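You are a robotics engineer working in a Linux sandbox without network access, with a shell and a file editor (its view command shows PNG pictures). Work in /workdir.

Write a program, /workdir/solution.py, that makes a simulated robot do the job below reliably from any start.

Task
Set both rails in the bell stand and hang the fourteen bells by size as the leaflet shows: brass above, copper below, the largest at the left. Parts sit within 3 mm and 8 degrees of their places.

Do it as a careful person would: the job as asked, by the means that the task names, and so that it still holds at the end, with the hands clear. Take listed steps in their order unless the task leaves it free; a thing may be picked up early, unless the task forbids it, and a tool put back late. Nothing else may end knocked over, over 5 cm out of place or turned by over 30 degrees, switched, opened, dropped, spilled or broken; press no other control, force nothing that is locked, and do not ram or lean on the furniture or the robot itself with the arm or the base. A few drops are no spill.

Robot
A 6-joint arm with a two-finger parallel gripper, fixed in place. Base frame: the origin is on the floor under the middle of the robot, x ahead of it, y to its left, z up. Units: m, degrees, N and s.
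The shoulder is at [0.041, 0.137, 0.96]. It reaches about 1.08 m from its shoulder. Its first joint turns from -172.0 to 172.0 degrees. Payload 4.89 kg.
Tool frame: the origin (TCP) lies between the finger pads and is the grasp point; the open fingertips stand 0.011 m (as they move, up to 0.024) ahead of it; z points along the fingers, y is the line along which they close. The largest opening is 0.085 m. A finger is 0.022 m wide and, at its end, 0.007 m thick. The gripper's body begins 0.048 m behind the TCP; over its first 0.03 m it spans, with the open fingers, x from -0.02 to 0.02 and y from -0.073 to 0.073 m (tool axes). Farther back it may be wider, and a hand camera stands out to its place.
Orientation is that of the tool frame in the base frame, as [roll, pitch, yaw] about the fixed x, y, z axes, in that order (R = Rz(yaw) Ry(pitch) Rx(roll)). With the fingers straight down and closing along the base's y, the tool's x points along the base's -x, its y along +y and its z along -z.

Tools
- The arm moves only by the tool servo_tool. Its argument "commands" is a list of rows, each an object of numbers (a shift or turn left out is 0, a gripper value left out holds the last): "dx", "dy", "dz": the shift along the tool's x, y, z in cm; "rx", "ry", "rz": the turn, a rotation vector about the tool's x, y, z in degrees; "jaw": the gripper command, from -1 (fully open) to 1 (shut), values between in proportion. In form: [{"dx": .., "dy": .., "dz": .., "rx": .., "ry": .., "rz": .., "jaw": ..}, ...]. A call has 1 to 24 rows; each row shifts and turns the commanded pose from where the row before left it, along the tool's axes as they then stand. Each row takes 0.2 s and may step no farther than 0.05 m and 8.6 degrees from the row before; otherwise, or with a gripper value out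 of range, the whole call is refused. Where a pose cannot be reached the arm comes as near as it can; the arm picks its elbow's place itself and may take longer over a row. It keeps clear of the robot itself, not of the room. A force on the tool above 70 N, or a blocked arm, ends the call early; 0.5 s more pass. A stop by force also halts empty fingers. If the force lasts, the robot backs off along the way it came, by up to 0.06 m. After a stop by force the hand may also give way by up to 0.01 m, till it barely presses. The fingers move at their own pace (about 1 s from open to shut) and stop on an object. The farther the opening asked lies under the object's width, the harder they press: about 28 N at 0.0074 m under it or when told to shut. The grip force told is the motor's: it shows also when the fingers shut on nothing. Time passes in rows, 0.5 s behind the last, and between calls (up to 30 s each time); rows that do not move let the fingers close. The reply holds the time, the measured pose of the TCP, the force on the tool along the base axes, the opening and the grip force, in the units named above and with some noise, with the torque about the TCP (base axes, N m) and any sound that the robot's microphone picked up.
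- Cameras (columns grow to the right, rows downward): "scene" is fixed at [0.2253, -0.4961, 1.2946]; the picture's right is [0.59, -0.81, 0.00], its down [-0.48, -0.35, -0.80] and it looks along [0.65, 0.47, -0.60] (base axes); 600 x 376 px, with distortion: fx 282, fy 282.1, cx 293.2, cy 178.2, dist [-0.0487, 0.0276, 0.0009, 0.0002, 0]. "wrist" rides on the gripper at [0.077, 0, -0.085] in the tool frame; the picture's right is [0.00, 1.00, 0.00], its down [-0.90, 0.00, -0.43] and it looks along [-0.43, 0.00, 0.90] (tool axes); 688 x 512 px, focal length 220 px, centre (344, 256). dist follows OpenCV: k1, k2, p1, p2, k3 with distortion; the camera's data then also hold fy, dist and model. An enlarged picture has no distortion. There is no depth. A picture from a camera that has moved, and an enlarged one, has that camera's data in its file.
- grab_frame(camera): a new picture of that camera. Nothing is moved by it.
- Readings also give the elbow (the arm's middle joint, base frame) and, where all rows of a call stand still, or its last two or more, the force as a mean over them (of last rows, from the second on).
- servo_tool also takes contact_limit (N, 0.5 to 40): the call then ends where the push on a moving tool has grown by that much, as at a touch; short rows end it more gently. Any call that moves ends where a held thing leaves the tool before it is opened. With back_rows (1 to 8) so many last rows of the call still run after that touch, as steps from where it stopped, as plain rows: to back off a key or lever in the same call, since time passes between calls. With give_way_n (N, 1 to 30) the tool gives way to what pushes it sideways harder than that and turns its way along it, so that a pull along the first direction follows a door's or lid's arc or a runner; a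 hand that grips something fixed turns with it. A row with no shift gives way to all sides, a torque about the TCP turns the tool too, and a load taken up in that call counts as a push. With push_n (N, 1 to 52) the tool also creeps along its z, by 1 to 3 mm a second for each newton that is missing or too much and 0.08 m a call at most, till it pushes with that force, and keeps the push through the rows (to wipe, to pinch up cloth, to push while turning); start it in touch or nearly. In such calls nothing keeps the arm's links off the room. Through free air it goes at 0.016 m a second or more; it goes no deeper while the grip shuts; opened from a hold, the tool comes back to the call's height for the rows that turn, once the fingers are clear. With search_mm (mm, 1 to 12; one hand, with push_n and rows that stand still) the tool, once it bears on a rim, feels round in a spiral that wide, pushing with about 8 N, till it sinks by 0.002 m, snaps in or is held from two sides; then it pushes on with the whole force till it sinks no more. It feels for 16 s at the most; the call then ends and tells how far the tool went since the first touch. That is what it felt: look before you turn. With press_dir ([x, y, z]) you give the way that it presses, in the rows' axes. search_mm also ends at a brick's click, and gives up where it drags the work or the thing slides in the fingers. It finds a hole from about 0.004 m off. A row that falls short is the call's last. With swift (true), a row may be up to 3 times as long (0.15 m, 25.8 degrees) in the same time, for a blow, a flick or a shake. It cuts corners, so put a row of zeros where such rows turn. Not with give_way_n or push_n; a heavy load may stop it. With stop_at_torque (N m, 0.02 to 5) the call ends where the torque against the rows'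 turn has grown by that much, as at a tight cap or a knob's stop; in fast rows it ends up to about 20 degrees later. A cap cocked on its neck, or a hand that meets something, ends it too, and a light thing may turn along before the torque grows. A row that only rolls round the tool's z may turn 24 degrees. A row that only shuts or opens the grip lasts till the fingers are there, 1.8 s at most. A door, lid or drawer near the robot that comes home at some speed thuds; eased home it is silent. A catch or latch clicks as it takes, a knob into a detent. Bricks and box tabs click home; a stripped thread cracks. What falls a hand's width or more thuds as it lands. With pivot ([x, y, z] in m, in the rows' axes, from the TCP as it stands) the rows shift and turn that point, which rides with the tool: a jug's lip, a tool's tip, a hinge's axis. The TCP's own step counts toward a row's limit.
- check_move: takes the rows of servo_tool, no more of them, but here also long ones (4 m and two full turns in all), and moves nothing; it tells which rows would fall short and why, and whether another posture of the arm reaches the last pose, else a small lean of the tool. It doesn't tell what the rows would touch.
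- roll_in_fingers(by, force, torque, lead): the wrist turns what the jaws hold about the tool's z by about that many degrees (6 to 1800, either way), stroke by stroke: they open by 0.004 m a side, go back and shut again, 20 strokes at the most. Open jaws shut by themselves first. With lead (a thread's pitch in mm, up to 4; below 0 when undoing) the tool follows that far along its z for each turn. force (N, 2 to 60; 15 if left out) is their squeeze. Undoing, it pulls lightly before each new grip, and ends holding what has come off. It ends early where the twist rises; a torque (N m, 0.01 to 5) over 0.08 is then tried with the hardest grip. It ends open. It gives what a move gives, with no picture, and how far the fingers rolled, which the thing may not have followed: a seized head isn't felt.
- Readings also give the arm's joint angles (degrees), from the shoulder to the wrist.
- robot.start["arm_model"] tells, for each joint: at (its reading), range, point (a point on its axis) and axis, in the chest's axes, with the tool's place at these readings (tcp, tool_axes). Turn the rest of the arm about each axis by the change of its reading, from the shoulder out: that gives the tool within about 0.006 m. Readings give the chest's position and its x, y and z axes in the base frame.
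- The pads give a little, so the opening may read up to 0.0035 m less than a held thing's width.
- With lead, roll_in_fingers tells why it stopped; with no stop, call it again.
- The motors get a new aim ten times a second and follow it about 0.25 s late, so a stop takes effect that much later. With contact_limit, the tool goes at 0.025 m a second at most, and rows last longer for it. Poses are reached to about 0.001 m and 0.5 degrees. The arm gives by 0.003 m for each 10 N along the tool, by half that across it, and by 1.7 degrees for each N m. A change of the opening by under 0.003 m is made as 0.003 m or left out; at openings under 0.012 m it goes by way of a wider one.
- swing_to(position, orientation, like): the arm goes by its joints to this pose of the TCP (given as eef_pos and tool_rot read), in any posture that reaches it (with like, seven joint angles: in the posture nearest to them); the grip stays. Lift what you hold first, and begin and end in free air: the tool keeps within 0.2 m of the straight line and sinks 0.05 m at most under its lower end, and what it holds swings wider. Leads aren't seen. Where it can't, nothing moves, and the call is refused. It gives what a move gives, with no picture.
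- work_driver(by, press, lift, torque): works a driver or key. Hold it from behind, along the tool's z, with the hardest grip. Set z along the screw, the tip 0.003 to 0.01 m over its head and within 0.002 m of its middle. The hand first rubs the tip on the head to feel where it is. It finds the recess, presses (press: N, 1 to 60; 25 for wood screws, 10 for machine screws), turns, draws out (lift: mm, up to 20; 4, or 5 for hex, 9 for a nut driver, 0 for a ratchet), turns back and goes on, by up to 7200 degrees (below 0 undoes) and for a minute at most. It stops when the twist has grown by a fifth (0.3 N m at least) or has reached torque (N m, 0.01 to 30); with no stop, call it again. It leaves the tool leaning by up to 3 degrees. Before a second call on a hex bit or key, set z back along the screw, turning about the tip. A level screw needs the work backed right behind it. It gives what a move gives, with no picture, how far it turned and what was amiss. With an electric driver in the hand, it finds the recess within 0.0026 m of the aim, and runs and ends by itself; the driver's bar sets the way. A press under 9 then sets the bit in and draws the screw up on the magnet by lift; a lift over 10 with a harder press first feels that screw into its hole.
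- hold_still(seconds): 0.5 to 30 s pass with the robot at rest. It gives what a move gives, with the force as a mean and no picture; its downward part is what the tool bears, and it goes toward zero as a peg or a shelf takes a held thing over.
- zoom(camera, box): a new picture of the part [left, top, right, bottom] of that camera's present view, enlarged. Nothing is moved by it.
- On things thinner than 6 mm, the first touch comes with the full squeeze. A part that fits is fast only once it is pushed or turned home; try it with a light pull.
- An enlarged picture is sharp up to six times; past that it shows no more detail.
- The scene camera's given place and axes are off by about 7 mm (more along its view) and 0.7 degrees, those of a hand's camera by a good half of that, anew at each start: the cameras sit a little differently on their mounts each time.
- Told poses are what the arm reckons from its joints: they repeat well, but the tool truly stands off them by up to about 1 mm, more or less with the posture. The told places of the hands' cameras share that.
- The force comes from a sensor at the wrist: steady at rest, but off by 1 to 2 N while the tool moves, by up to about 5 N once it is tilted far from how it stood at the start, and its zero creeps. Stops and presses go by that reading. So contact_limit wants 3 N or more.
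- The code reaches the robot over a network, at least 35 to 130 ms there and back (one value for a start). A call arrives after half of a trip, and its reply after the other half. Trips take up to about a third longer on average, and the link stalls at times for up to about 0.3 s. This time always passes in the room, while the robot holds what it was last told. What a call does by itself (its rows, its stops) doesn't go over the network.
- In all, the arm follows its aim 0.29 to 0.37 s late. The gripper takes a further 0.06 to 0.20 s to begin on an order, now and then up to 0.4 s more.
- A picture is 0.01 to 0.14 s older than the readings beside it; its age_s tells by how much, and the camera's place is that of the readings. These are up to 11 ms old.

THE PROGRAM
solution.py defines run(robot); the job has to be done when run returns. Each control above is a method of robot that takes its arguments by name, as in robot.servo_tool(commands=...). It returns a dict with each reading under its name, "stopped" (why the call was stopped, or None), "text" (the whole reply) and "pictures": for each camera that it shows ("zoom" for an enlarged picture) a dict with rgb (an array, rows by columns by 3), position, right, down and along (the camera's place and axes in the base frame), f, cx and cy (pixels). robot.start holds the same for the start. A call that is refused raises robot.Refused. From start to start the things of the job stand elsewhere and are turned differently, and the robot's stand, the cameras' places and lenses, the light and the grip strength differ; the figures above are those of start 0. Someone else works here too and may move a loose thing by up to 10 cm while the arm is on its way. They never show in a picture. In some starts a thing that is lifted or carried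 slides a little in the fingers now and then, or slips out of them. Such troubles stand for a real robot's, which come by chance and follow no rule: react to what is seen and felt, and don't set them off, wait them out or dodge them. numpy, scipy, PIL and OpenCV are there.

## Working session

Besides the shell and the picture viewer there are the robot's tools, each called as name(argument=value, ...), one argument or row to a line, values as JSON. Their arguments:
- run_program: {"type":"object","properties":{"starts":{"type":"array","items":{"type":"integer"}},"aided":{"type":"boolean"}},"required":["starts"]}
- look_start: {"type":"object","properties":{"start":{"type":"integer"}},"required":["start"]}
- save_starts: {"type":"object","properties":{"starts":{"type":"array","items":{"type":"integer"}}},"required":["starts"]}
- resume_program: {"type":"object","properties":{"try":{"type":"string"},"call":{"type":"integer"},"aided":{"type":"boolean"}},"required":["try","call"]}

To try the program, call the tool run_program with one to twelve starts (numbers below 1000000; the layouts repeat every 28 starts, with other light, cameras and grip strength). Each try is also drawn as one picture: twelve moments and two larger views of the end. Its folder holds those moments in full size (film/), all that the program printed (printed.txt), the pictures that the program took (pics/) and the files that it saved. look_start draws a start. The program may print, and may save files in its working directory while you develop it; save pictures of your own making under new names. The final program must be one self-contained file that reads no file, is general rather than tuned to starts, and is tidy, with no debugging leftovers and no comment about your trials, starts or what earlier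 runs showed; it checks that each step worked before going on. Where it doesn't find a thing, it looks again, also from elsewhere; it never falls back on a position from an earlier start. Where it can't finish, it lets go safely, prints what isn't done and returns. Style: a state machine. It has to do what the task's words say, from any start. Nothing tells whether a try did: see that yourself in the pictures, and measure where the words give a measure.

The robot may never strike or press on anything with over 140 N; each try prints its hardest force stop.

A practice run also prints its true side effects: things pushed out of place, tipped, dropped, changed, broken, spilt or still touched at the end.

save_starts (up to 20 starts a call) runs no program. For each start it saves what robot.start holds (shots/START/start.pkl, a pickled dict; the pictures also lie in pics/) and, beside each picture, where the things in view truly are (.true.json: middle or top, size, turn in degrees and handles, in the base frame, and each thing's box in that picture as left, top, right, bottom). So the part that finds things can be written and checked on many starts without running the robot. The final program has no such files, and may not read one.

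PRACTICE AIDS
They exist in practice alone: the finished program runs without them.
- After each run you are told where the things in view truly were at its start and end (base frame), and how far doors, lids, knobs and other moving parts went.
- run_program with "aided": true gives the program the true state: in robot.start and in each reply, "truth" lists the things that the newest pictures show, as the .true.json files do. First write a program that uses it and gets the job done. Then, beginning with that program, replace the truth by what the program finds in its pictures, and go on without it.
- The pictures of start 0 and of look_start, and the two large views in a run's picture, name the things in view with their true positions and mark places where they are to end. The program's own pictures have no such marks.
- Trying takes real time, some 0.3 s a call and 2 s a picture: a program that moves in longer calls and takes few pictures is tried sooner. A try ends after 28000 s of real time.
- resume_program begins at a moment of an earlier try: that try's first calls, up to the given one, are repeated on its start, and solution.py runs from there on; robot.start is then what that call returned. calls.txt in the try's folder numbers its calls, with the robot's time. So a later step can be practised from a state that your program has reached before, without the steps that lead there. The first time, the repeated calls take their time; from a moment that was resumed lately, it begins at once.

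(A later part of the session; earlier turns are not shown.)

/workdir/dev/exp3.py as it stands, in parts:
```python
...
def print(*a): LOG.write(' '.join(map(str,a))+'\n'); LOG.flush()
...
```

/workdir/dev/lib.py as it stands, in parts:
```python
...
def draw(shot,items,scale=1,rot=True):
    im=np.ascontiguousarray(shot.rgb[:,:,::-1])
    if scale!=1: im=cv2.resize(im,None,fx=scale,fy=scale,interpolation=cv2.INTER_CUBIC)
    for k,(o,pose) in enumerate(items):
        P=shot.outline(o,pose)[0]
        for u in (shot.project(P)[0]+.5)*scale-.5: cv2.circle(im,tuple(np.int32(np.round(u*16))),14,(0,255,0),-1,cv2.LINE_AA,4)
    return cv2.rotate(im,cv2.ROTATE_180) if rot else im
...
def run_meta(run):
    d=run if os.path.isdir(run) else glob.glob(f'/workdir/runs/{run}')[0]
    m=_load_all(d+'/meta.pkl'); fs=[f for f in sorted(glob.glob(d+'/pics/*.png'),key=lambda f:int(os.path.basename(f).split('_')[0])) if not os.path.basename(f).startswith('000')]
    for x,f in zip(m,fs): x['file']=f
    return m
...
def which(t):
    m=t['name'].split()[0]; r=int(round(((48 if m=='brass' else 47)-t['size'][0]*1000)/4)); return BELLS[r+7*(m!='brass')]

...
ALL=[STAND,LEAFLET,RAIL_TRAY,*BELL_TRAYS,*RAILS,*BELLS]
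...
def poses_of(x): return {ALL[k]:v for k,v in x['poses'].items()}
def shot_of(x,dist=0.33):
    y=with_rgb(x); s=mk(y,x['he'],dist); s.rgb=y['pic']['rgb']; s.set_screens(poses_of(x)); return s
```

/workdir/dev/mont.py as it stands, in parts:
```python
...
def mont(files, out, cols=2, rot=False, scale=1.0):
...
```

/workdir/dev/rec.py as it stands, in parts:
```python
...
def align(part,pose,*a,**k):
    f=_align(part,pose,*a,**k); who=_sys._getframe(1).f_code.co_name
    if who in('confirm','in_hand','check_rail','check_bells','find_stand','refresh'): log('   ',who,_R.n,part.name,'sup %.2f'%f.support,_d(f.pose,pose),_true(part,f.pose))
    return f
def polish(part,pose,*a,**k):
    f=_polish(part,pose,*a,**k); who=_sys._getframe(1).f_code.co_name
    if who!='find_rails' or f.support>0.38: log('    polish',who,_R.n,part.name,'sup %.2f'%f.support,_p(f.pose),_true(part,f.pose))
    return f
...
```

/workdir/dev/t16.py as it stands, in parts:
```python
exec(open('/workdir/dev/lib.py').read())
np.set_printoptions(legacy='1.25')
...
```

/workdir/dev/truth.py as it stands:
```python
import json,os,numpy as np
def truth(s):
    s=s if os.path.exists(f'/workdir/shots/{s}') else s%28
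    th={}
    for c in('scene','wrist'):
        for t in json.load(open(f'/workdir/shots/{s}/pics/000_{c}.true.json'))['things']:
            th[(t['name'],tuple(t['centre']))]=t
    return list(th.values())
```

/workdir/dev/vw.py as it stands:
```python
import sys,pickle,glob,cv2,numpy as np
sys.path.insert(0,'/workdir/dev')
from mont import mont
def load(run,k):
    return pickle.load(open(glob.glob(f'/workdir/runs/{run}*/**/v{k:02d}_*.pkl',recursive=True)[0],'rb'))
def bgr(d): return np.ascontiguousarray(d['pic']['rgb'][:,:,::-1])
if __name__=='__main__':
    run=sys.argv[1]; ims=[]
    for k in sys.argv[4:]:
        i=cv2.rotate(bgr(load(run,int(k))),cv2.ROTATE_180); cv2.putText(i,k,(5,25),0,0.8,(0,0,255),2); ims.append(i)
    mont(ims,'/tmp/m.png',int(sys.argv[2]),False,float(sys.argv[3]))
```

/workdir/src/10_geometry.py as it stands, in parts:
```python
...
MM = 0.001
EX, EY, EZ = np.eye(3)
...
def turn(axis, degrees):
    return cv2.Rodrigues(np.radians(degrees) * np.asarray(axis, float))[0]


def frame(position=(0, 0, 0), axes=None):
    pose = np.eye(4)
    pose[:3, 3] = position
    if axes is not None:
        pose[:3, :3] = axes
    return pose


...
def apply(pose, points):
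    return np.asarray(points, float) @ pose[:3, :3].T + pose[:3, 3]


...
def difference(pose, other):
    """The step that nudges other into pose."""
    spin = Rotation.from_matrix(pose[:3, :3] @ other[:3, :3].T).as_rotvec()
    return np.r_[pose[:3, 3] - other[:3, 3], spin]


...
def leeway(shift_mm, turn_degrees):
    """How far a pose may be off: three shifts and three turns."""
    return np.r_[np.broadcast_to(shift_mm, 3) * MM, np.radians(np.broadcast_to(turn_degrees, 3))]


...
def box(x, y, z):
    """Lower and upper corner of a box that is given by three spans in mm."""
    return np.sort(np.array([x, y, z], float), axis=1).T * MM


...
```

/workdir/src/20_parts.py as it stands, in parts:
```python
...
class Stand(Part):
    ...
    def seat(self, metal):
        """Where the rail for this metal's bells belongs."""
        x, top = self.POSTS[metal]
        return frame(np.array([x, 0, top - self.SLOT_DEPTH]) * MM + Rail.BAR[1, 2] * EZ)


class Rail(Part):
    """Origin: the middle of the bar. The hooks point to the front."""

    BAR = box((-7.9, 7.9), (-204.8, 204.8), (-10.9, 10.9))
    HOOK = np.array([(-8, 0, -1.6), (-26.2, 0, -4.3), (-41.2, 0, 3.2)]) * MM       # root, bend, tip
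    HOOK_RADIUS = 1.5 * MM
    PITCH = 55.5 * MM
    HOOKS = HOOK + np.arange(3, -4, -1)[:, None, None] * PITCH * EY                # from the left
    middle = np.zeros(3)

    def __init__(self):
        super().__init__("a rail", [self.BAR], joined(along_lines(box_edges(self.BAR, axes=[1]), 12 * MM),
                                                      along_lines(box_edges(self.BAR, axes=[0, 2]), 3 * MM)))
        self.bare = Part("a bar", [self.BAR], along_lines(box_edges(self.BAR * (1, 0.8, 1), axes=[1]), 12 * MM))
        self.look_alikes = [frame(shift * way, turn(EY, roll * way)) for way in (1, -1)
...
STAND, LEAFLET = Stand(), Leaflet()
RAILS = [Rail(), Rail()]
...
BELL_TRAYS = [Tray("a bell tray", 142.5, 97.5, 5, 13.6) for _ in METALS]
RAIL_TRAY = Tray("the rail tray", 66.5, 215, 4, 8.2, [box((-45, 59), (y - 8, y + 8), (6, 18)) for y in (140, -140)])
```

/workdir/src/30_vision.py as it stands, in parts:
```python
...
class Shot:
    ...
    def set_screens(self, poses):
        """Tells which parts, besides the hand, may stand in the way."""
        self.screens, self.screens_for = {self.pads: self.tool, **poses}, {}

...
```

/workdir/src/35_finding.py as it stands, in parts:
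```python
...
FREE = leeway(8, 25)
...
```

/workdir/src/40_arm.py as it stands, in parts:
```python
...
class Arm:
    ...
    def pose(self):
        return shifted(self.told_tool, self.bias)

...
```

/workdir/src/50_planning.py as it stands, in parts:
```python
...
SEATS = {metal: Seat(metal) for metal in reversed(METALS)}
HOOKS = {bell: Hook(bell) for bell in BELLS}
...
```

View /workdir/runs/010_start0/film.png

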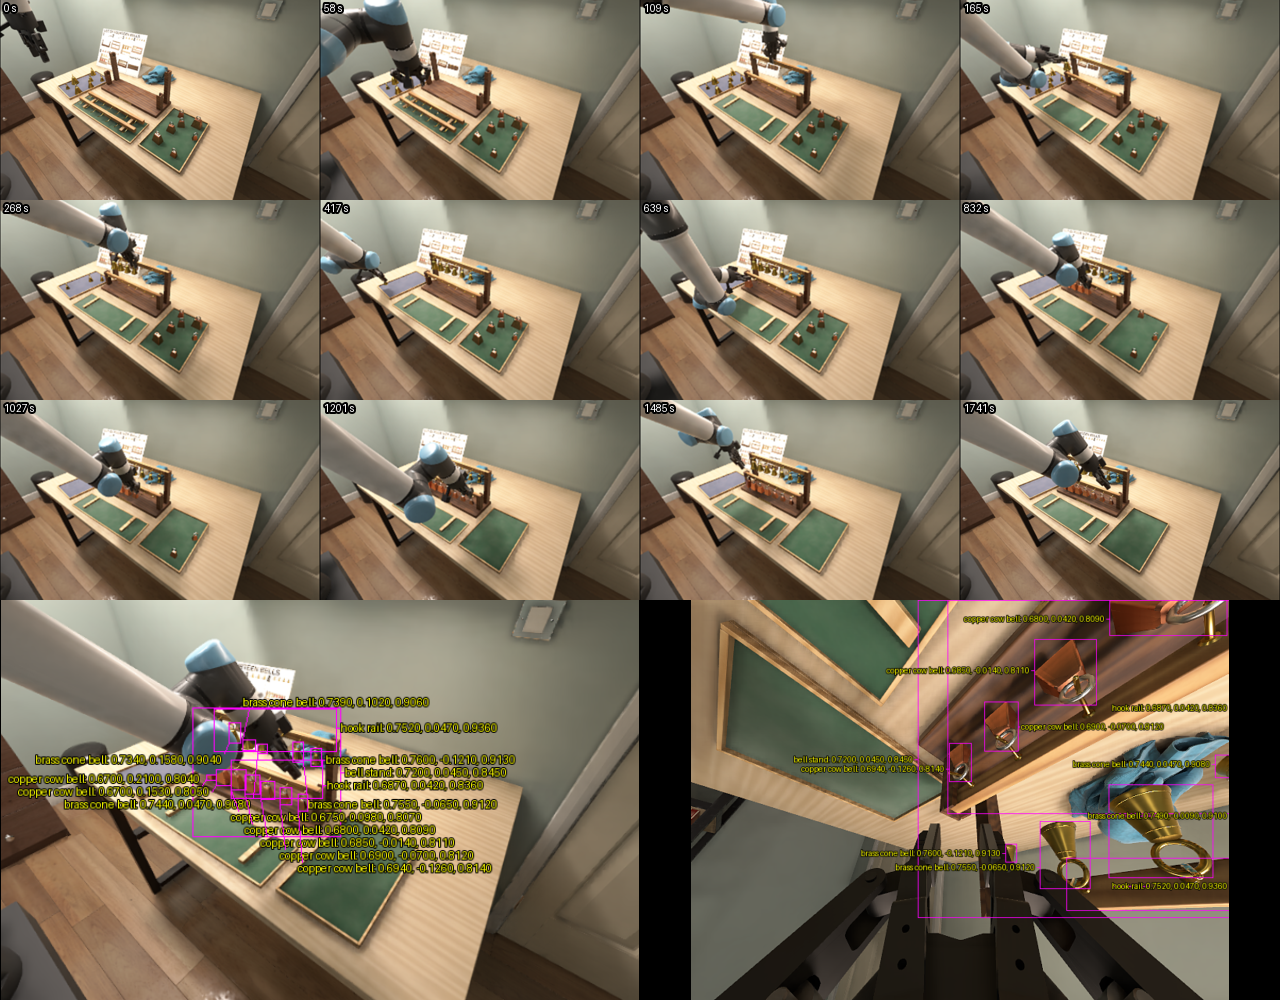

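```bash
cd /workdir; tail -n +150 runs/010_start0/log.txt | grep -E "checked|call [0-9]+ t [0-9.]+ [a-zN]|no route|END|SEARCH|SET_DOWN" | grep -v "^[A-Z]* .* real" | cut -c1-200; tail -1 runs/010_start0/log.txt; cat runs/010_start0/printed.txt | head
```

```text
    checked brass bell 7 False [1.7 -1.4 -2.2 | -0.6 -0.6 0.2]
    checked brass bell 7 False [1.7 -1.4 -2.3 | -0.0 -0.3 1.6]
    checked brass bell 7 False [1.6 -1.0 -2.3 | 1.4 0.3 0.8]
    checked brass bell 7 False [1.5 -1.4 -2.2 | -0.1 0.5 -0.0]
    checked brass bell 7 False [1.7 -1.4 -2.0 | -0.6 -1.2 1.1]
   [call 306 t 561.3 stopped in row 7: the held thing left the tool; the commanded pose is now the measured one  [0.7193, -0.3663, 0.8387] [-4.8, -0.2, -0.6] 0.0 ]
SET_DOWN copper bell 1 call 318 t 581.3 real 754 cpu 24
    checked copper bell 1 False [0.3 1.0 0.1 | -0.7 5.6 7.8]
    checked copper bell 1 False [-1.0 0.8 -0.4 | -1.2 3.1 10.7]
    checked copper bell 1 False [1.8 1.1 0.2 | -0.8 -0.0 -2.3]
    checked copper bell 2 True [0.2 1.2 -0.8 | -0.5 0.0 -0.4]
    checked copper bell 3 True [0.1 0.1 -1.2 | 0.5 0.1 2.2]
    checked copper bell 4 False [0.5 -0.9 -1.7 | 0.2 0.4 0.3]
    checked copper bell 4 False [-0.0 -1.1 -1.4 | -0.5 2.6 -8.6]
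    checked copper bell 4 False [0.3 -0.9 -1.5 | 0.2 0.5 0.4]
    checked copper bell 4 False [0.6 -1.1 -1.4 | -0.0 0.0 0.9]
    checked copper bell 4 True [0.4 -1.0 -1.3 | -0.0 0.2 0.0]
   [call 506 t 916.1 stopped in row 12: the held thing left the tool; the commanded pose is now the measured one  [0.6319, -0.141, 0.8558] [-2.1, -0.4, 0.0] 0.0 ]
SET_DOWN copper bell 5 call 525 t 953.3 real 1282 cpu 36
   [call 531 t 964.2 stopped in row 10: the force on the tool changed by as much as was asked; the commanded pose now lies on the r  [0.4918, 0.0483, 0.7687] [-5.6, -1.4, -1.4] 0.0292 ]
    checked copper bell 5 False [0.1 -1.2 -1.4 | -0.6 1.1 -0.4]
    checked copper bell 5 False [0.5 -1.3 -1.6 | -0.5 0.2 0.1]
    checked copper bell 5 True [0.1 -1.0 -1.3 | -0.9 0.7 -0.5]
    checked copper bell 6 True [0.1 -1.2 -1.3 | 0.4 0.7 1.2]
    checked copper bell 7 False [1.2 -1.2 -1.8 | -3.4 -0.4 1.1]
    checked copper bell 7 False [1.1 -1.6 -2.2 | -1.0 0.6 1.5]
    checked copper bell 7 False [1.4 -1.8 -2.3 | -1.6 -0.6 4.4]
    checked copper bell 7 False [1.3 -1.1 -1.9 | -3.4 -0.3 1.1]
    checked copper bell 7 False [0.7 -1.6 -2.0 | 1.4 0.6 0.9]
    checked brass bell 7 False [2.2 -1.0 -2.5 | -3.0 -0.5 -0.8]
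    checked brass bell 7 False [1.6 -1.5 -2.2 | -0.4 0.3 -1.1]
    checked brass bell 7 False [2.0 -1.6 -2.6 | -0.8 -1.3 0.9]
    checked brass bell 7 False [1.8 -1.4 -2.1 | -0.7 -1.3 1.5]
    checked brass bell 7 False [1.5 -1.4 -2.0 | -0.2 -0.1 1.1]
   [call 779 t 1395.0 stopped in row 3: the force on the tool changed by as much as was asked; the commanded pose now lies on the ro  [0.6889, 0.2008, 0.8552] [-3.0, 0.8, 4.8] 0.0032 ]
   [call 780 t 1396.5 stopped in row 5: the force on the tool changed by as much as was asked; the commanded pose now lies on the ro  [0.6878, 0.2007, 0.8556] [-7.8, 1.0, 2.1] 0.0032 ]
   [call 782 t 1398.0 stopped in row 3: the force on the tool changed by as much as was asked; the commanded pose now lies on the ro  [0.6862, 0.2005, 0.8566] [-6.8, 1.7, 1.3] 0.0032 ]
   [call 783 t 1399.6 stopped in row 6: the held thing left the tool; the commanded pose is now the measured one  [0.6741, 0.1971, 0.8646] [-1.7, 1.1, 1.4] 0.0 ]
   [call 801 t 1429.2 stopped in row 10: the force on the tool changed by as much as was asked; the commanded pose now lies on the r  [0.6706, 0.2159, 0.8414] [-5.2, -0.8, -1.5] 0.0308 ]
   [call 818 t 1457.7 stopped in row 10: the force on the tool changed by as much as was asked; the commanded pose now lies on the r  [0.6737, 0.2168, 0.8376] [-6.4, -0.7, -2.1] 0.0308 ]
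   [call 837 t 1496.3 stopped in row 10: the force on the tool changed by as much as was asked; the commanded pose now lies on the r  [0.6755, 0.2164, 0.8381] [-7.0, -0.4, -1.5] 0.0281 ]
   [call 839 t 1502.6 stopped in row 18: the held thing left the tool; the commanded pose is now the measured one  [0.62, 0.2168, 0.8553] [-5.7, -0.7, -1.7] 0.0 ]
   [call 857 t 1551.7 stopped in row 10: the force on the tool changed by as much as was asked; the commanded pose now lies on the r  [0.6471, 0.2141, 0.842] [-4.8, 0.1, -0.7] 0.0308 ]
   [call 882 t 1612.2 stopped in row 17: the force on the tool changed by as much as was asked; the commanded pose now lies on the r  [0.6857, -0.1249, 0.8442] [-2.6, 0.4, 0.0] 0.0208 ]
   [call 885 t 1620.8 stopped in row 17: the force on the tool changed by as much as was asked; the commanded pose now lies on the r  [0.6858, -0.1247, 0.845] [-2.6, -0.3, -0.7] 0.0208 ]
   [call 888 t 1629.4 stopped in row 17: the force on the tool changed by as much as was asked; the commanded pose now lies on the r  [0.6858, -0.1246, 0.8444] [-3.6, 0.3, 0.0] 0.0208 ]
SET_DOWN copper bell 7 call 889 t 1633.4 real 2219 cpu 107
   [call 894 t 1640.1 stopped in row 10: the force on the tool changed by as much as was asked; the commanded pose now lies on the r  [0.5026, 0.0403, 0.7901] [-1.8, 0.4, 0.4] 0.0208 ]
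    checked copper bell 7 False [0.3 0.7 -2.6 | 0.8 -0.4 -0.8]
   [call 923 t 1688.6 stopped in row 10: the force on the tool changed by as much as was asked; the commanded pose now lies on the r  [0.6864, -0.125, 0.8393] [-2.2, 0.5, -0.4] 0.0343 ]
    checked copper bell 7 False [1.7 0.3 -2.7 | 0.0 -0.7 -0.0]
   [call 940 t 1718.2 stopped in row 10: the force on the tool changed by as much as was asked; the commanded pose now lies on the r  [0.6879, -0.1257, 0.8381] [-2.9, 0.0, -0.2] 0.0348 ]
    checked copper bell 7 False [1.6 -0.5 -2.1 | -0.6 1.3 2.2]
END ['brass bell 7', 'copper bell 1', 'copper bell 7'] calls 953 real 2360 cpu 111
Not done: brass bell 7, copper bell 1, copper bell 7
```

```bash
cd /workdir; awk '/^PICK copper bell 1/ && !f {f=1} f&&n++<62' runs/010_start0/log.txt | cut -c1-190
```

```text
PICK copper bell 1 call 301 t 551.4 real 716 cpu 23
    confirm 303 copper bell 1 sup 0.66 [-0.4 0.9 -0.4 | 0.1 0.0 -0.5] ERR [-0.1  0.2 -0.6] yaw -1 tilt 0/0
   [call 306 t 561.3 stopped in row 7: the held thing left the tool; the commanded pose is now the measured one  [0.7193, -0.3663, 0.8387] [-4.8, -0.2, -0.6] 0.0 ]
    grasp cost 3.1 final True w 30.0/21.2 (0.0041 0.0000 0.0002 | 0 -55 0)
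SEARCH copper bell 1 call 307 t 563.3 real 731 cpu 23
    refresh 313 copper bell 3 sup 0.52 [0.2 1.0 -0.2 | -0.4 -0.8 -1.3] ERR [ 1.1  0.8 -0.8] yaw -2 tilt 1/0
    refresh 313 copper bell 4 sup 0.56 [-0.1 0.3 -0.1 | 0.3 -0.2 -1.0] ERR [0.7 0.  0.2] yaw -0 tilt 0/0
    refresh 313 copper bell 5 sup 0.55 [-0.2 -0.0 0.3 | 0.7 0.2 -0.3] ERR [ 1.1 -0.2  0. ] yaw 0 tilt 1/0
    refresh 313 copper bell 7 sup 0.47 [0.0 0.8 0.2 | 0.4 0.3 0.1] 
    searched copper bell 1 (0.7355 -0.3657 0.8006 | -0 0 0)
PICK copper bell 1 call 313 t 570.5 real 740 cpu 24
    confirm 315 copper bell 1 sup 0.68 [-0.9 0.2 -0.3 | 0.1 0.2 -0.5] ERR [-0.6  0.5 -0.6] yaw -0 tilt 0/0
    grasp cost 3.1 final True w 20.8/21.2 (0.0041 0.0000 0.0002 | 0 -55 0)
CARRY copper bell 1 call 318 t 581.3 real 754 cpu 24
SET_DOWN copper bell 1 call 318 t 581.3 real 754 cpu 24
    in_hand 319 copper bell 1 sup 0.71 [-0.5 0.1 0.5 | -0.1 0.2 0.0] ERR [-0.9 -0.7 -0.2] yaw -0 tilt 1/0
    in_hand 322 copper bell 1 sup 0.73 [0.7 0.2 -0.9 | -1.1 -2.9 0.7] ERR [-0.5 -0.  -0.9] yaw -2 tilt 3/3
    polish identify 332 copper bell 1 sup 0.70 (0.6595 0.3947 0.7997 | -0 0 1) ERR [ 0.4 -0.4 -1.1] yaw -1 tilt 0/0
PICK copper bell 1 call 332 t 605.2 real 792 cpu 25
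    confirm 334 copper bell 1 sup 0.69 [-0.4 -0.1 0.1 | -0.0 0.0 -1.8] ERR [ 0.  -0.5 -1. ] yaw -2 tilt 0/0
    grasp cost 3.1 final True w 20.8/21.2 (0.0041 0.0000 0.0002 | 0 -55 0)
CARRY copper bell 1 call 337 t 616.6 real 806 cpu 26
HANG copper bell 1 call 338 t 618.9 real 810 cpu 26
    in_hand 339 copper bell 1 sup 0.68 [-0.1 0.1 -0.1 | -0.0 1.8 0.2] ERR [-0.9  0.1 -0.3] yaw -3 tilt 1/1
    in_hand 341 copper bell 1 sup 0.69 [-0.3 -0.1 -0.6 | -0.0 2.7 1.3] ERR [ 0.5 -0.3 -0.4] yaw -3 tilt 3/7
CHECK copper bell 1 call 344 t 628.9 real 829 cpu 26
    check_bells 348 a rail sup 0.61 [-0.0 -0.1 -1.8 | -0.0 -0.9 0.0] ERR [ 0.5  0.  -0.9] yaw -0 tilt 3/1
    polish check_bells 348 copper bell 1 sup 0.68 (0.6960 0.2086 0.8247 | -0 6 7) ERR [-0.1  0.1 -1. ] yaw -1 tilt 6/5
    checked copper bell 1 False [0.3 1.0 0.1 | -0.7 5.6 7.8]
PICK copper bell 1 call 348 t 633.8 real 835 cpu 26
    confirm 350 copper bell 1 sup 0.56 [-0.4 0.4 -0.3 | -0.3 0.3 -0.5] ERR [-0.6  0.6  1.1] yaw -1 tilt 6/5
    grasp cost 3.5 final True w 20.8/21.2 (0.0046 0.0000 0.0024 | 0 -66 0)
CARRY copper bell 1 call 353 t 645.5 real 852 cpu 26
HANG copper bell 1 call 354 t 646.9 real 854 cpu 26
    in_hand 355 copper bell 1 sup 0.72 [0.4 -0.3 -2.0 | -1.1 0.0 -0.2] ERR [-0.9  0.1 -0.5] yaw -3 tilt 1/3
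    in_hand 357 copper bell 1 sup 0.64 [0.3 0.2 0.0 | -0.9 4.4 -0.7] ERR [ 0.5 -0.1 -1. ] yaw -4 tilt 5/6
CHECK copper bell 1 call 360 t 657.1 real 872 cpu 26
    check_bells 364 a rail sup 0.59 [-0.3 0.0 -1.6 | -0.0 -1.1 0.0] ERR [ 0.2  0.1 -0.8] yaw -0 tilt 3/2
    polish check_bells 364 copper bell 1 sup 0.66 (0.6945 0.2085 0.8244 | -1 3 10) ERR [-0.6 -0.1 -0.4] yaw -1 tilt 3/3
    checked copper bell 1 False [-1.0 0.8 -0.4 | -1.2 3.1 10.7]
PICK copper bell 1 call 364 t 662.4 real 878 cpu 26
    confirm 366 copper bell 1 sup 0.65 [-2.2 -0.5 -0.4 | -0.0 0.3 -0.3] ERR [-2.7 -0.6  1.3] yaw -1 tilt 4/3
    grasp cost 3.1 final True w 20.8/21.2 (0.0041 0.0000 0.0002 | 0 -55 0)
CARRY copper bell 1 call 369 t 673.9 real 895 cpu 27
HANG copper bell 1 call 370 t 675.2 real 898 cpu 27
    in_hand 371 copper bell 1 sup 0.71 [0.1 -0.1 -1.1 | 1.5 -2.6 2.4] ERR [-0.4  0.8  0.1] yaw 1 tilt 3/2
    in_hand 373 copper bell 1 sup 0.73 [-0.2 -0.2 -0.1 | 0.6 -0.3 1.6] ERR [-0.   1.1 -0.3] yaw 3 tilt 1/4
CHECK copper bell 1 call 376 t 685.3 real 912 cpu 27
    check_bells 380 a rail sup 0.62 [-0.0 -0.1 -1.5 | -0.1 -1.4 0.0] ERR [ 0.5 -0.  -0.8] yaw -0 tilt 3/2
    polish check_bells 380 copper bell 1 sup 0.64 (0.6975 0.2087 0.8248 | -1 -0 -3) ERR [ 0.6  0.3 -1. ] yaw -1 tilt 1/1
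    checked copper bell 1 False [1.8 1.1 0.2 | -0.8 -0.0 -2.3]
PICK copper bell 2 call 380 t 690.0 real 918 cpu 27
    confirm 383 copper bell 2 sup 0.63 [-0.3 -0.6 -0.0 | 0.4 -0.2 1.4] ERR [ 0.4  0.2 -1.1] yaw 1 tilt 0/0
    grasp cost 0.7 final True w 20.8/21.2 (0.0026 0.0000 -0.0060 | 0 -22 0)
CARRY copper bell 2 call 386 t 702.7 real 933 cpu 27
HANG copper bell 2 call 387 t 706.4 real 939 cpu 27
    in_hand 388 copper bell 2 sup 0.67 [-0.0 -0.0 0.6 | 0.7 0.8 -0.6] ERR [-0.6 -0.3  0.3] yaw -0 tilt 1/0
    in_hand 390 copper bell 2 sup 0.73 [-0.2 -0.0 -0.1 | 0.2 -0.1 0.2] ERR [-0.7  0.5 -0.1] yaw -0 tilt 0/1
CHECK copper bell 2 call 393 t 716.2 real 953 cpu 27
    check_bells 397 a rail sup 0.56 [-0.5 -0.3 -1.1 | 0.0 -1.7 0.0] ERR [ 0.  -0.2 -0.5] yaw -0 tilt 3/2
    polish check_bells 397 copper bell 2 sup 0.67 (0.6952 0.1530 0.8244 | -1 0 -1) ERR [ 0.2 -0.2 -0.5] yaw -1 tilt 1/1
    checked copper bell 2 True [0.2 1.2 -0.8 | -0.5 0.0 -0.4]
```

```bash
cd /workdir; grep -n "call 77[0-9] \|call 78[0-9] " runs/010_start0/log.txt | head -3; awk '/call 77[3-9] / && !f {f=1} f&&n++<22' runs/010_start0/log.txt | cut -c1-200; grep -A8 "^HANG brass bell 7" runs/010_start0/log.txt | head -9
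```

```text
508:CARRY copper bell 1 call 774 t 1387.9 real 1867 cpu 43
509:HANG copper bell 1 call 775 t 1389.1 real 1869 cpu 43
517:   [call 779 t 1395.0 stopped in row 3: the force on the tool changed by as much as was asked; the commanded pose now lies on the ro  [0.6889, 0.2008, 0.8552] [-3.0, 0.8, 4.8] 0.0032 ]
CARRY copper bell 1 call 774 t 1387.9 real 1867 cpu 43
HANG copper bell 1 call 775 t 1389.1 real 1869 cpu 43
    in_hand 776 copper bell 1 sup 0.55 [0.0 0.1 -0.5 | -2.9 -4.0 0.1] ERR [-4.1 -0.3  3.6] yaw 3 tilt 5/8
    in_hand 778 copper bell 1 sup 0.43 [-0.1 0.4 0.6 | 2.1 2.9 4.5] ERR [ 0.3 -0.8  5.7] yaw 4 tilt 4/8
    in_hand 778 copper bell 1 sup 0.70 [-0.9 -1.0 -0.2 | 0.5 -0.9 -2.1] ERR [-2.  -1.2  2.1] yaw -0 tilt 7/8
    in_hand 778 copper bell 1 sup 0.61 [0.5 0.9 0.3 | -1.4 2.4 -1.8] ERR [-0.6  0.3  1.1] yaw 9 tilt 8/8
    in_hand 778 copper bell 1 sup 0.59 [1.5 -0.8 1.5 | -0.7 4.5 -0.8] ERR [-1.7 -0.   0.6] yaw -1 tilt 5/8
    in_hand 778 copper bell 1 sup 0.58 [-1.6 0.7 2.1 | -1.5 -3.5 -4.8] ERR [-1.9  0.   1.5] yaw 9 tilt 9/8
    in_hand 778 copper bell 1 sup 0.70 [-2.5 0.4 1.4 | -1.5 -3.2 5.3] ERR [-2.  -1.2  2.1] yaw -0 tilt 7/8
   [call 779 t 1395.0 stopped in row 3: the force on the tool changed by as much as was asked; the commanded pose now lies on the ro  [0.6889, 0.2008, 0.8552] [-3.0, 0.8, 4.8] 0.0032 ]
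   [call 780 t 1396.5 stopped in row 5: the force on the tool changed by as much as was asked; the commanded pose now lies on the ro  [0.6878, 0.2007, 0.8556] [-7.8, 1.0, 2.1] 0.0032 ]
    in_hand 781 copper bell 1 sup 0.36 [-0.0 0.1 0.5 | -3.7 -1.7 0.5] ERR [-6.8 -1.4  7.4] yaw 25 tilt 5/8
    in_hand 781 copper bell 1 sup 0.48 [2.1 -0.2 1.9 | -0.4 6.5 7.7] ERR [-6.1 -0.8  2.8] yaw 18 tilt 5/8
    in_hand 781 copper bell 1 sup 0.44 [-0.7 1.4 1.0 | -1.6 1.4 6.6] ERR [-6.9 -1.   3.5] yaw 19 tilt 6/8
    in_hand 781 copper bell 1 sup 0.43 [1.4 -1.5 1.1 | 2.0 2.9 3.4] ERR [-6.1 -0.7  5. ] yaw 23 tilt 5/8
    in_hand 781 copper bell 1 sup 0.41 [1.1 -0.3 -0.3 | 0.5 1.8 2.5] ERR [-8.7 -1.5  6.9] yaw 25 tilt 11/8
    in_hand 781 copper bell 1 sup 0.44 [3.0 0.0 0.8 | -0.5 8.2 -3.0] ERR [-3.9  0.   4.7] yaw 24 tilt 4/8
   [call 782 t 1398.0 stopped in row 3: the force on the tool changed by as much as was asked; the commanded pose now lies on the ro  [0.6862, 0.2005, 0.8566] [-6.8, 1.7, 1.3] 0.0032 ]
   [call 783 t 1399.6 stopped in row 6: the held thing left the tool; the commanded pose is now the measured one  [0.6741, 0.1971, 0.8646] [-1.7, 1.1, 1.4] 0.0 ]
    in_hand 784 copper bell 1 sup 0.27 [0.1 -0.2 1.2 | -1.2 -0.1 -0.9] ERR [-11.9  -0.9  14.6] yaw 17 tilt 1/1
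    in_hand 784 copper bell 1 sup 0.43 [1.6 1.7 1.3 | -1.8 2.9 -4.0] ERR [-8.5 -1.6  5.9] yaw 1 tilt 9/1
    in_hand 784 copper bell 1 sup 0.42 [-3.0 0.6 4.1 | -1.8 0.8 4.0] ERR [-10.6  -2.2   8.5] yaw 12 tilt 4/1
HANG brass bell 7 call 225 t 421.4 real 541 cpu 21
    in_hand 226 brass bell 7 sup 0.82 [-0.1 0.0 -0.4 | 0.3 -1.0 0.2] ERR [-1.2 -0.3  0.5] yaw -0 tilt 1/0
    in_hand 228 brass bell 7 sup 0.83 [-0.2 -0.0 0.1 | -0.0 -0.1 -0.0] ERR [-1.1  0.3  0.5] yaw -1 tilt 0/2
CHECK brass bell 7 call 231 t 431.4 real 555 cpu 21
    check_bells 235 a rail sup 0.52 [0.6 -0.1 -0.2 | 0.0 -0.2 0.0] ERR [0.8 0.2 0.6] yaw -0 tilt 3/2
    polish check_bells 235 brass bell 7 sup 0.70 (0.7601 -0.1286 0.9241 | -1 -1 -0) ERR [ 0.2  0.2 -0.2] yaw -0 tilt 1/1
    checked brass bell 7 False [1.7 -1.4 -2.2 | -0.6 -0.6 0.2]
PICK brass bell 7 call 235 t 436.1 real 561 cpu 21
    confirm 238 brass bell 7 sup 0.73 [0.6 -0.2 -0.0 | 0.0 -0.3 -0.2] ERR [0.2 0.1 0.1] yaw -0 tilt 1/1
```

```bash
cd /workdir; sed -n 500,509p runs/010_start0/log.txt | cut -c1-160; cat > dev/show.py <<'EOF'
# usage: show.py run call [call...]  -> /tmp/v.png  (draws the held part / believed poses)
import sys
exec(open('/workdir/dev/lib.py').read())
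m=run_meta(sys.argv[1]); calls=[int(a) for a in sys.argv[2:] if a.isdigit()]; ims=[]
for x in m:
    if x['call'] in calls:
        s=shot_of(x); it=[]
        if 'd' in sys.argv:
            it=list(poses_of(x).items())
        im=draw(s,it); cv2.putText(im,f"{x['call']} {x['tag']} w{x['last']['gripper_width']*1000:.1f}",(5,20),0,0.7,(0,255,255),2); ims.append(im)
mont(ims,'/tmp/v.png',min(3,len(ims)) if len(ims)!=4 else 2,False,1 if len(ims)<=2 else 0.75)
EOF
cat dev/mont.py; python dev/show.py 010_start0 771 776 778 781
```

```text
    in_hand 762 brass bell 7 sup 0.82 [-0.3 0.0 0.2 | -0.1 -0.2 0.1] ERR [-0.8 -0.4  0. ] yaw -0 tilt 1/1
CHECK brass bell 7 call 765 t 1369.4 real 1844 cpu 43
    check_bells 769 a rail sup 0.51 [0.7 -0.2 -0.3 | 0.0 -0.0 0.0] ERR [0.8 0.1 0.4] yaw -0 tilt 2/2
    polish check_bells 769 brass bell 7 sup 0.70 (0.7600 -0.1287 0.9243 | -0 -0 1) ERR [-0.   0.3 -0.1] yaw -0 tilt 0/0
    checked brass bell 7 False [1.5 -1.4 -2.0 | -0.2 -0.1 1.1]
PICK copper bell 1 call 769 t 1374.3 real 1849 cpu 43
    confirm 771 copper bell 1 sup 0.64 [-1.4 -0.2 -0.1 | 0.1 0.6 0.1] ERR [-1.1  0.3  2.3] yaw -1 tilt 1/1
    grasp cost 5.0 final True w 18.9/21.2 (0.0011 0.0007 -0.0022 | 16 -21 -6)
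CARRY copper bell 1 call 774 t 1387.9 real 1867 cpu 43
HANG copper bell 1 call 775 t 1389.1 real 1869 cpu 43
import sys, cv2, numpy as np
def mont(files, out, cols=2, rot=False, scale=1.0):
    ims=[cv2.imread(f) if isinstance(f,str) else f for f in files]
    if rot: ims=[cv2.rotate(i,cv2.ROTATE_180) for i in ims]
    if scale!=1: ims=[cv2.resize(i,None,fx=scale,fy=scale,interpolation=cv2.INTER_AREA if scale<1 else cv2.INTER_CUBIC) for i in ims]
    h=max(i.shape[0] for i in ims); w=max(i.shape[1] for i in ims)
    rows=(len(ims)+cols-1)//cols
    M=np.zeros((rows*h,cols*w,3),np.uint8)
    for k,i in enumerate(ims):
        M[k//cols*h:k//cols*h+i.shape[0],k%cols*w:k%cols*w+i.shape[1]]=i
    cv2.imwrite(out,M)
if __name__=='__main__':
    a=sys.argv[1:]
    rot='-r' in a; a=[x for x in a if x!='-r']
    cols=2; scale=1
    for x in list(a):
        if x.startswith('-c'): cols=int(x[2:]); a.remove(x)
        if x.startswith('-s'): scale=float(x[2:]); a.remove(x)
    mont(a[1:],a[0],cols,rot,scale)
```

View /tmp/v.png

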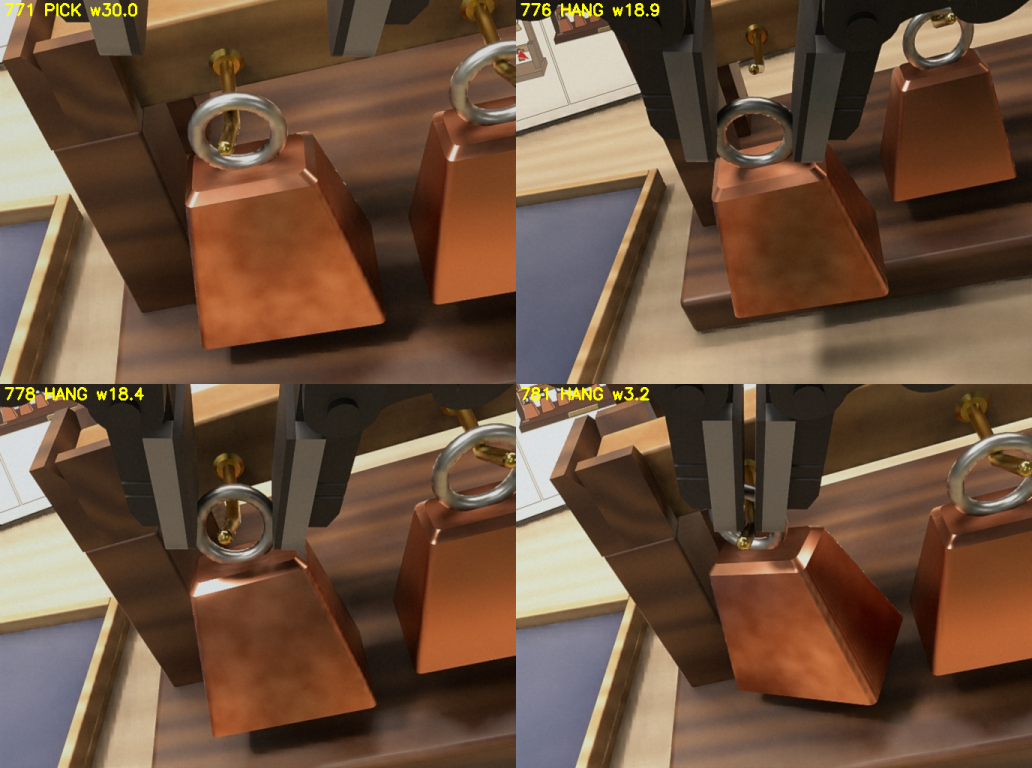

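```bash
cd /workdir; cat > dev/t17.py <<'EOF'
exec(open('/workdir/dev/lib.py').read())
m=run_meta('010_start0')
for t in m[-1]['truth'][:4]+m[-1]['truth'][9:11]: print({k:t[k] for k in t if k not in('box',)})
# rail shots: seated upper rail (calls 62..66), lower (44..48)
groups=[]
for lo,hi,metal in((43,48,'copper'),(61,66,'brass')):
    xs=[x for x in m if lo<=x['call']<=hi]; sh=[shot_of(x,0.26) for x in xs]
    P=poses_of(xs[-1]); rail=min(RAILS,key=lambda r:np.linalg.norm(P[r][:3,3]-SEATS[metal].pose(P)[:3,3]))
    for s in sh: s.set_screens({k:v for k,v in P.items() if k is not rail})
    groups.append((sh,P[rail]))
def mkrail(p):
    Rail.BAR=box((-p[0],p[0]),(-p[1],p[1]),(-p[2],p[2]))
    Rail.HOOK=np.array([(-8,0,p[3]),(p[4],0,p[5]),(p[6],0,p[7])])*MM
    Rail.PITCH=p[8]*MM; Rail.HOOK_RADIUS=p[9]*MM
    Rail.HOOKS=Rail.HOOK+np.arange(3,-4,-1)[:,None,None]*Rail.PITCH*EY
    return Rail()
p=np.array([7.9,204.8,10.9,-1.6,-26.2,-4.3,-41.2,3.2,55.5,1.5])
def score(p,show=False):
    r=mkrail(p); fs=[align(r,P,sh,FREE,(3,2,1.5,1)) for sh,P in groups]
    if show:
        for f,(sh,P) in zip(fs,groups): print(f.support,f.pose[:3,3],Rotation.from_matrix(f.pose[:3,:3]).as_euler('xyz',degrees=True))
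    return np.mean([f.support for f in fs])
print(score(p,True))
for q in ([8,206.5,11,-1.6,-26.2,-4.3,-41.2,3.2,56,1.5],[8,206.5,11,-2,-26,-5,-42,3,56,1.5],[8,207,11,-2,-26,-5,-42,2,56,1.5]):
    p=np.array(q,float); best=score(p)
    for st in (0.6,0.3,0.3,0.15):
        for i in range(len(p)):
            for d in (st,-st):
                while True:
                    q=p.copy(); q[i]+=d*(0.3 if i in(8,9) else 1); s=score(q)
                    if s>best: p,best=q,s
                    else: break
    print(p,score(p,True))
EOF
time python dev/t17.py
```

```text
{'name': 'bell stand', 'centre': [0.72, 0.045, 0.845], 'size': [0.44, 0.144, 0.211], 'yaw': -85.0, 'tilt': 0, 'foot_top_z': [0.74, 0.951]}
{'name': 'hook rail', 'centre': [0.752, 0.047, 0.936], 'size': [0.41, 0.051, 0.022], 'yaw': -85.0, 'tilt': 2, 'foot_top_z': [0.924, 0.948]}
{'name': 'hook rail', 'centre': [0.687, 0.042, 0.836], 'size': [0.41, 0.051, 0.022], 'yaw': -85.0, 'tilt': 2, 'foot_top_z': [0.824, 0.848]}
{'name': 'brass cone bell', 'centre': [0.729, 0.214, 0.902], 'size': [0.048, 0.05, 0.067], 'yaw': 94.0, 'tilt': 0, 'foot_top_z': [0.868, 0.936]}
{'name': 'brass cone bell', 'centre': [0.76, -0.121, 0.913], 'size': [0.024, 0.026, 0.044], 'yaw': 95.0, 'tilt': 0, 'foot_top_z': [0.891, 0.936]}
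{'name': 'copper cow bell', 'centre': [0.67, 0.21, 0.804], 'size': [0.047, 0.033, 0.065], 'yaw': -97.0, 'tilt': 1, 'foot_top_z': [0.771, 0.837]}
0.5861724840775054 [0.7198 0.0404 0.8374] [ 0.2018 -1.3716 -0.3063]
0.5796259698365896 [0.785  0.0389 0.9375] [ 0.1747 -2.1549 -0.349 ]
0.5828992269570475
0.6984988627524882 [0.7203 0.0405 0.8365] [ 0.1595 -2.3092 -0.333 ]
0.7250983947625796 [0.7854 0.0393 0.9366] [ 0.0896 -2.9239 -0.3846]
[  7.7   206.5    11.     -1.9   -26.5    -4.75  -41.2     3.8    56.18    1.275] 0.711798628757534
0.7051277750808943 [0.7195 0.0406 0.8377] [ 0.135  -4.4528 -0.3563]
0.7188187715219626 [0.7846 0.0393 0.9377] [ 0.0724 -4.8396 -0.4013]
[  7.4  209.35  11.9   -2.75 -25.85  -5.   -40.2    3.3   56.18   1.32] 0.7119732733014285
0.6977012496725985 [0.7209 0.0406 0.8357] [ 0.1428  0.7798 -0.3497]
0.7199419761630115 [0.7859 0.0392 0.9358] [ 0.081   0.49   -0.3866]
[  8.   207.3    9.95  -1.4  -27.5   -5.6  -42.     2.15  56.18   1.32] 0.708821612917805
real	0m20.843s
user	0m19.587s
sys	0m0.370s
```

```bash
cd /workdir; python - <<'EOF'
import re
s=open('src/20_parts.py').read()
s=s.replace("BAR = box((-7.9, 7.9), (-204.8, 204.8), (-10.9, 10.9))","BAR = box((-7.9, 7.9), (-204.9, 204.9), (-10.9, 10.9))")
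s=s.replace("[(-8, 0, -1.6), (-26.2, 0, -4.3), (-41.2, 0, 3.2)]","[(-8, 0, -1.9), (-26.6, 0, -5.0), (-41.4, 0, 3.4)]")
s=s.replace("HOOK_RADIUS = 1.5 * MM","HOOK_RADIUS = 1.3 * MM").replace("PITCH = 55.5 * MM","PITCH = 56 * MM")
open('src/20_parts.py','w').write(s)
EOF
cat > dev/t18.py <<'EOF'
exec(open('/workdir/dev/lib.py').read())
m=run_meta('010_start0')
xs=[x for x in m if x['tag']=='CHECK' and x['call']>66 and x['call']<770]
np.set_printoptions(precision=1)
for a,b in zip(xs[::2],xs[1::2]):
    P=poses_of(b); bell=ALL[b['part']]; sh=[shot_of(x,0.19) for x in (a,b)]
    hook=HOOKS[bell]; rail=min(RAILS,key=lambda r:np.linalg.norm(P[r][:3,3]-hook.seat.pose(P)[:3,3]))
    nom=hook.seat.pose(P)@frame(axes=turn(EY,-2))
    r=align(rail,nom,sh,leeway(1.5,(0.1,0.5,0.1)),(3,2,1.2))
    f=polish(bell,P[bell],sh,leeway(6,(3,3,20)))
    c=apply(f.pose,[0,0,(0.0106-bell.drop)/2]); T=[t for t in b['truth'] if t['name'].endswith('bell') and which(t) is bell]
    print(b['call'],bell.name,'rail %.2f'%r.support,difference(r.pose,nom)[:3]*1000,'bell %.2f'%f.support,'vs rail',(f.pose[:3,3]-apply(r.pose,Rail.HOOKS[bell.rank,1]))*1000,'vs nom',(f.pose[:3,3]-apply(nom,Rail.HOOKS[bell.rank,1]))*1000,T and (np.array(T[0]['centre'][:2])*1000-[735,40+56*(3-bell.rank)]))
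EOF
python dev/t18.py
```

```text
83 brass bell 1 rail 0.68 [ 0.1 -0.3 -1.4] bell 0.67 vs rail [ 0.2  0.5 -5.2] vs nom [ 0.3  0.2 -6.7] [25. -1.]
99 brass bell 1 rail 0.68 [ 0.  -0.3 -1.2] bell 0.67 vs rail [ 0.5  0.7 -5.4] vs nom [ 0.5  0.3 -6.7] [25. -1.]
116 brass bell 2 rail 0.67 [ 0.3 -0.  -0.9] bell 0.70 vs rail [ 1.8 -0.6 -5.2] vs nom [ 2.1 -0.6 -6.2] [26. -1.]
133 brass bell 3 rail 0.66 [ 0.3  0.1 -0.8] bell 0.72 vs rail [ 2.2  0.1 -5.3] vs nom [ 2.4  0.2 -6.3] [26. -1.]
150 brass bell 4 rail 0.63 [ 0.7  0.1 -0.7] bell 0.73 vs rail [ 1.2  0.  -5.8] vs nom [ 1.9  0.1 -6.6] [25. -1.]
167 brass bell 5 rail 0.64 [ 1.   0.1 -0.5] bell 0.73 vs rail [ 0.8  0.2 -5.6] vs nom [ 1.8  0.2 -6.2] [25. -1.]
184 brass bell 6 rail 0.61 [ 1.1 -0.1 -0.2] bell 0.75 vs rail [ 1.   0.3 -5.9] vs nom [ 2.2  0.2 -6.3] [25. -1.]
201 brass bell 6 rail 0.61 [ 1.1 -0.  -0.3] bell 0.73 vs rail [ 1.1  0.3 -5.7] vs nom [ 2.3  0.3 -6.2] [25. -1.]
218 brass bell 6 rail 0.64 [ 1.2  0.1 -0.5] bell 0.74 vs rail [ 0.9  0.1 -5.5] vs nom [ 2.1  0.2 -6.1] [25. -1.]
235 brass bell 7 rail 0.60 [ 1.3  0.2 -0. ] bell 0.70 vs rail [ 1.2 -0.  -5.9] vs nom [ 2.5  0.2 -6. ] [25. -1.]
252 brass bell 7 rail 0.59 [ 1.4  0.1 -0.1] bell 0.70 vs rail [ 1.3 -0.  -6.1] vs nom [ 2.7  0.1 -6.3] [25. -1.]
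268 brass bell 7 rail 0.59 [ 1.3  0.2 -0.1] bell 0.70 vs rail [ 1.4  0.4 -6.3] vs nom [ 2.8  0.6 -6.4] [25.  0.]
284 brass bell 7 rail 0.59 [1.4 0.  0.1] bell 0.70 vs rail [ 1.1  0.1 -6. ] vs nom [ 2.6  0.2 -6. ] [24. -1.]
301 brass bell 7 rail 0.61 [1.4 0.3 0. ] bell 0.70 vs rail [ 1.1 -0.1 -5.7] vs nom [ 2.5  0.2 -5.7] [25. -1.]
348 copper bell 1 rail 0.66 [ 0.1  0.4 -1.1] bell 0.68 vs rail [ 1.2  0.3 -4.9] vs nom [ 1.4  0.8 -6.2] [-41.   0.]
364 copper bell 1 rail 0.69 [ 0.2  0.7 -1.2] bell 0.66 vs rail [-0.4 -0.  -5.2] vs nom [-0.2  0.7 -6.5] [-41.   0.]
380 copper bell 1 rail 0.66 [ 0.2  0.3 -0.9] bell 0.64 vs rail [ 2.8  0.6 -5.1] vs nom [ 2.9  0.9 -6.1] [-38.   0.]
397 copper bell 2 rail 0.66 [ 0.2  0.7 -0.9] bell 0.67 vs rail [ 0.6  0.5 -5.4] vs nom [ 0.8  1.2 -6.4] [-40.   1.]
414 copper bell 3 rail 0.63 [ 0.6  0.6 -0.9] bell 0.66 vs rail [ 0.6  0.4 -5.9] vs nom [ 1.3  1.1 -7. ] [-40.   1.]
431 copper bell 4 rail 0.62 [ 0.8  0.6 -0.6] bell 0.65 vs rail [ 0.6  0.4 -5.9] vs nom [ 1.4  1.  -6.6] [-40.   1.]
448 copper bell 4 rail 0.62 [ 0.8  0.6 -0.8] bell 0.64 vs rail [ 0.2  0.2 -5.8] vs nom [ 1.   0.8 -6.7] [-41.   1.]
465 copper bell 4 rail 0.62 [ 0.8  0.6 -0.6] bell 0.64 vs rail [ 0.7  0.5 -6.1] vs nom [ 1.6  1.1 -6.8] [-40.   1.]
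482 copper bell 4 rail 0.62 [ 0.8  0.6 -0.6] bell 0.64 vs rail [ 0.9  0.2 -5.9] vs nom [ 1.7  0.8 -6.6] [-40.   1.]
499 copper bell 4 rail 0.62 [ 0.8  0.9 -0.5] bell 0.65 vs rail [ 0.7  0.2 -5.8] vs nom [ 1.5  1.1 -6.4] [-40.   1.]
556 copper bell 5 rail 0.62 [ 0.7  0.4 -0.3] bell 0.63 vs rail [ 0.6  0.5 -5.9] vs nom [ 1.3  0.9 -6.2] [-41.   0.]
573 copper bell 5 rail 0.61 [ 0.9  0.6 -0.3] bell 0.64 vs rail [ 0.9  0.5 -6.1] vs nom [ 1.9  1.1 -6.5] [-40.   1.]
590 copper bell 5 rail 0.62 [ 0.4  0.5 -0.2] bell 0.64 vs rail [ 0.7  0.6 -5.9] vs nom [ 1.1  1.1 -6.1] [-40.   0.]
607 copper bell 6 rail 0.61 [0.6 0.6 0.1] bell 0.64 vs rail [ 0.9  0.6 -6. ] vs nom [ 1.6  1.2 -6. ] [-40.   1.]
624 copper bell 7 rail 0.61 [1.1 0.7 0.2] bell 0.65 vs rail [ 1.   0.6 -5.7] vs nom [ 2.1  1.4 -5.6] []
640 copper bell 7 rail 0.59 [ 1.   0.7 -0.1] bell 0.65 vs rail [ 0.6  0.4 -5.9] vs nom [ 1.7  1.  -6. ] []
656 copper bell 7 rail 0.60 [1.2 0.6 0.1] bell 0.66 vs rail [ 1.   0.2 -5.9] vs nom [ 2.2  0.8 -5.9] []
672 copper bell 7 rail 0.59 [1.2 0.7 0.1] bell 0.64 vs rail [ 1.   0.8 -5.7] vs nom [ 2.3  1.5 -5.6] []
688 copper bell 7 rail 0.60 [ 1.1  0.6 -0.1] bell 0.65 vs rail [ 0.9  0.4 -6. ] vs nom [ 2.   1.  -6.1] []
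704 brass bell 7 rail 0.58 [ 1.5 -0.  -0.1] bell 0.70 vs rail [ 1.8  0.8 -6.2] vs nom [ 3.4  0.8 -6.4] [25. -1.]
720 brass bell 7 rail 0.57 [ 1.5  0.  -0.2] bell 0.70 vs rail [ 1.4  0.1 -6.3] vs nom [ 2.9  0.2 -6.5] [25. -1.]
737 brass bell 7 rail 0.57 [ 1.5  0.1 -0.2] bell 0.70 vs rail [ 1.8 -0.  -6.5] vs nom [ 3.4  0.1 -6.8] [25. -1.]
753 brass bell 7 rail 0.61 [ 1.5  0.2 -0.2] bell 0.70 vs rail [ 1.2 -0.2 -5.7] vs nom [ 2.7  0.  -6. ] [25. -1.]
769 brass bell 7 rail 0.59 [ 1.5  0.1 -0.2] bell 0.70 vs rail [ 0.9  0.  -5.6] vs nom [ 2.4  0.1 -5.8] [25. -1.]
```

```bash
cd /workdir; cat > dev/t19.py <<'EOF'
exec(open('/workdir/dev/lib.py').read())
m=run_meta('010_start0')
xs=[x for x in m if x['call']<=30]; print([x['call'] for x in xs])
P=poses_of([x for x in m if x['call']>30][0])
ims=[]
for x in xs:
    if x['call'] in(3,5,11,20,22,24):
        s=shot_of(x); ims.append(draw(s,[(p,P[p]) for p in (LEAFLET,*BELL_TRAYS,RAIL_TRAY)]))
mont(ims,'/tmp/v.png',3,False,0.7)
EOF
python dev/t19.py
```

```text
[3, 5, 7, 9, 11, 12, 14, 16, 18, 20, 22, 24, 26, 28, 30]
```

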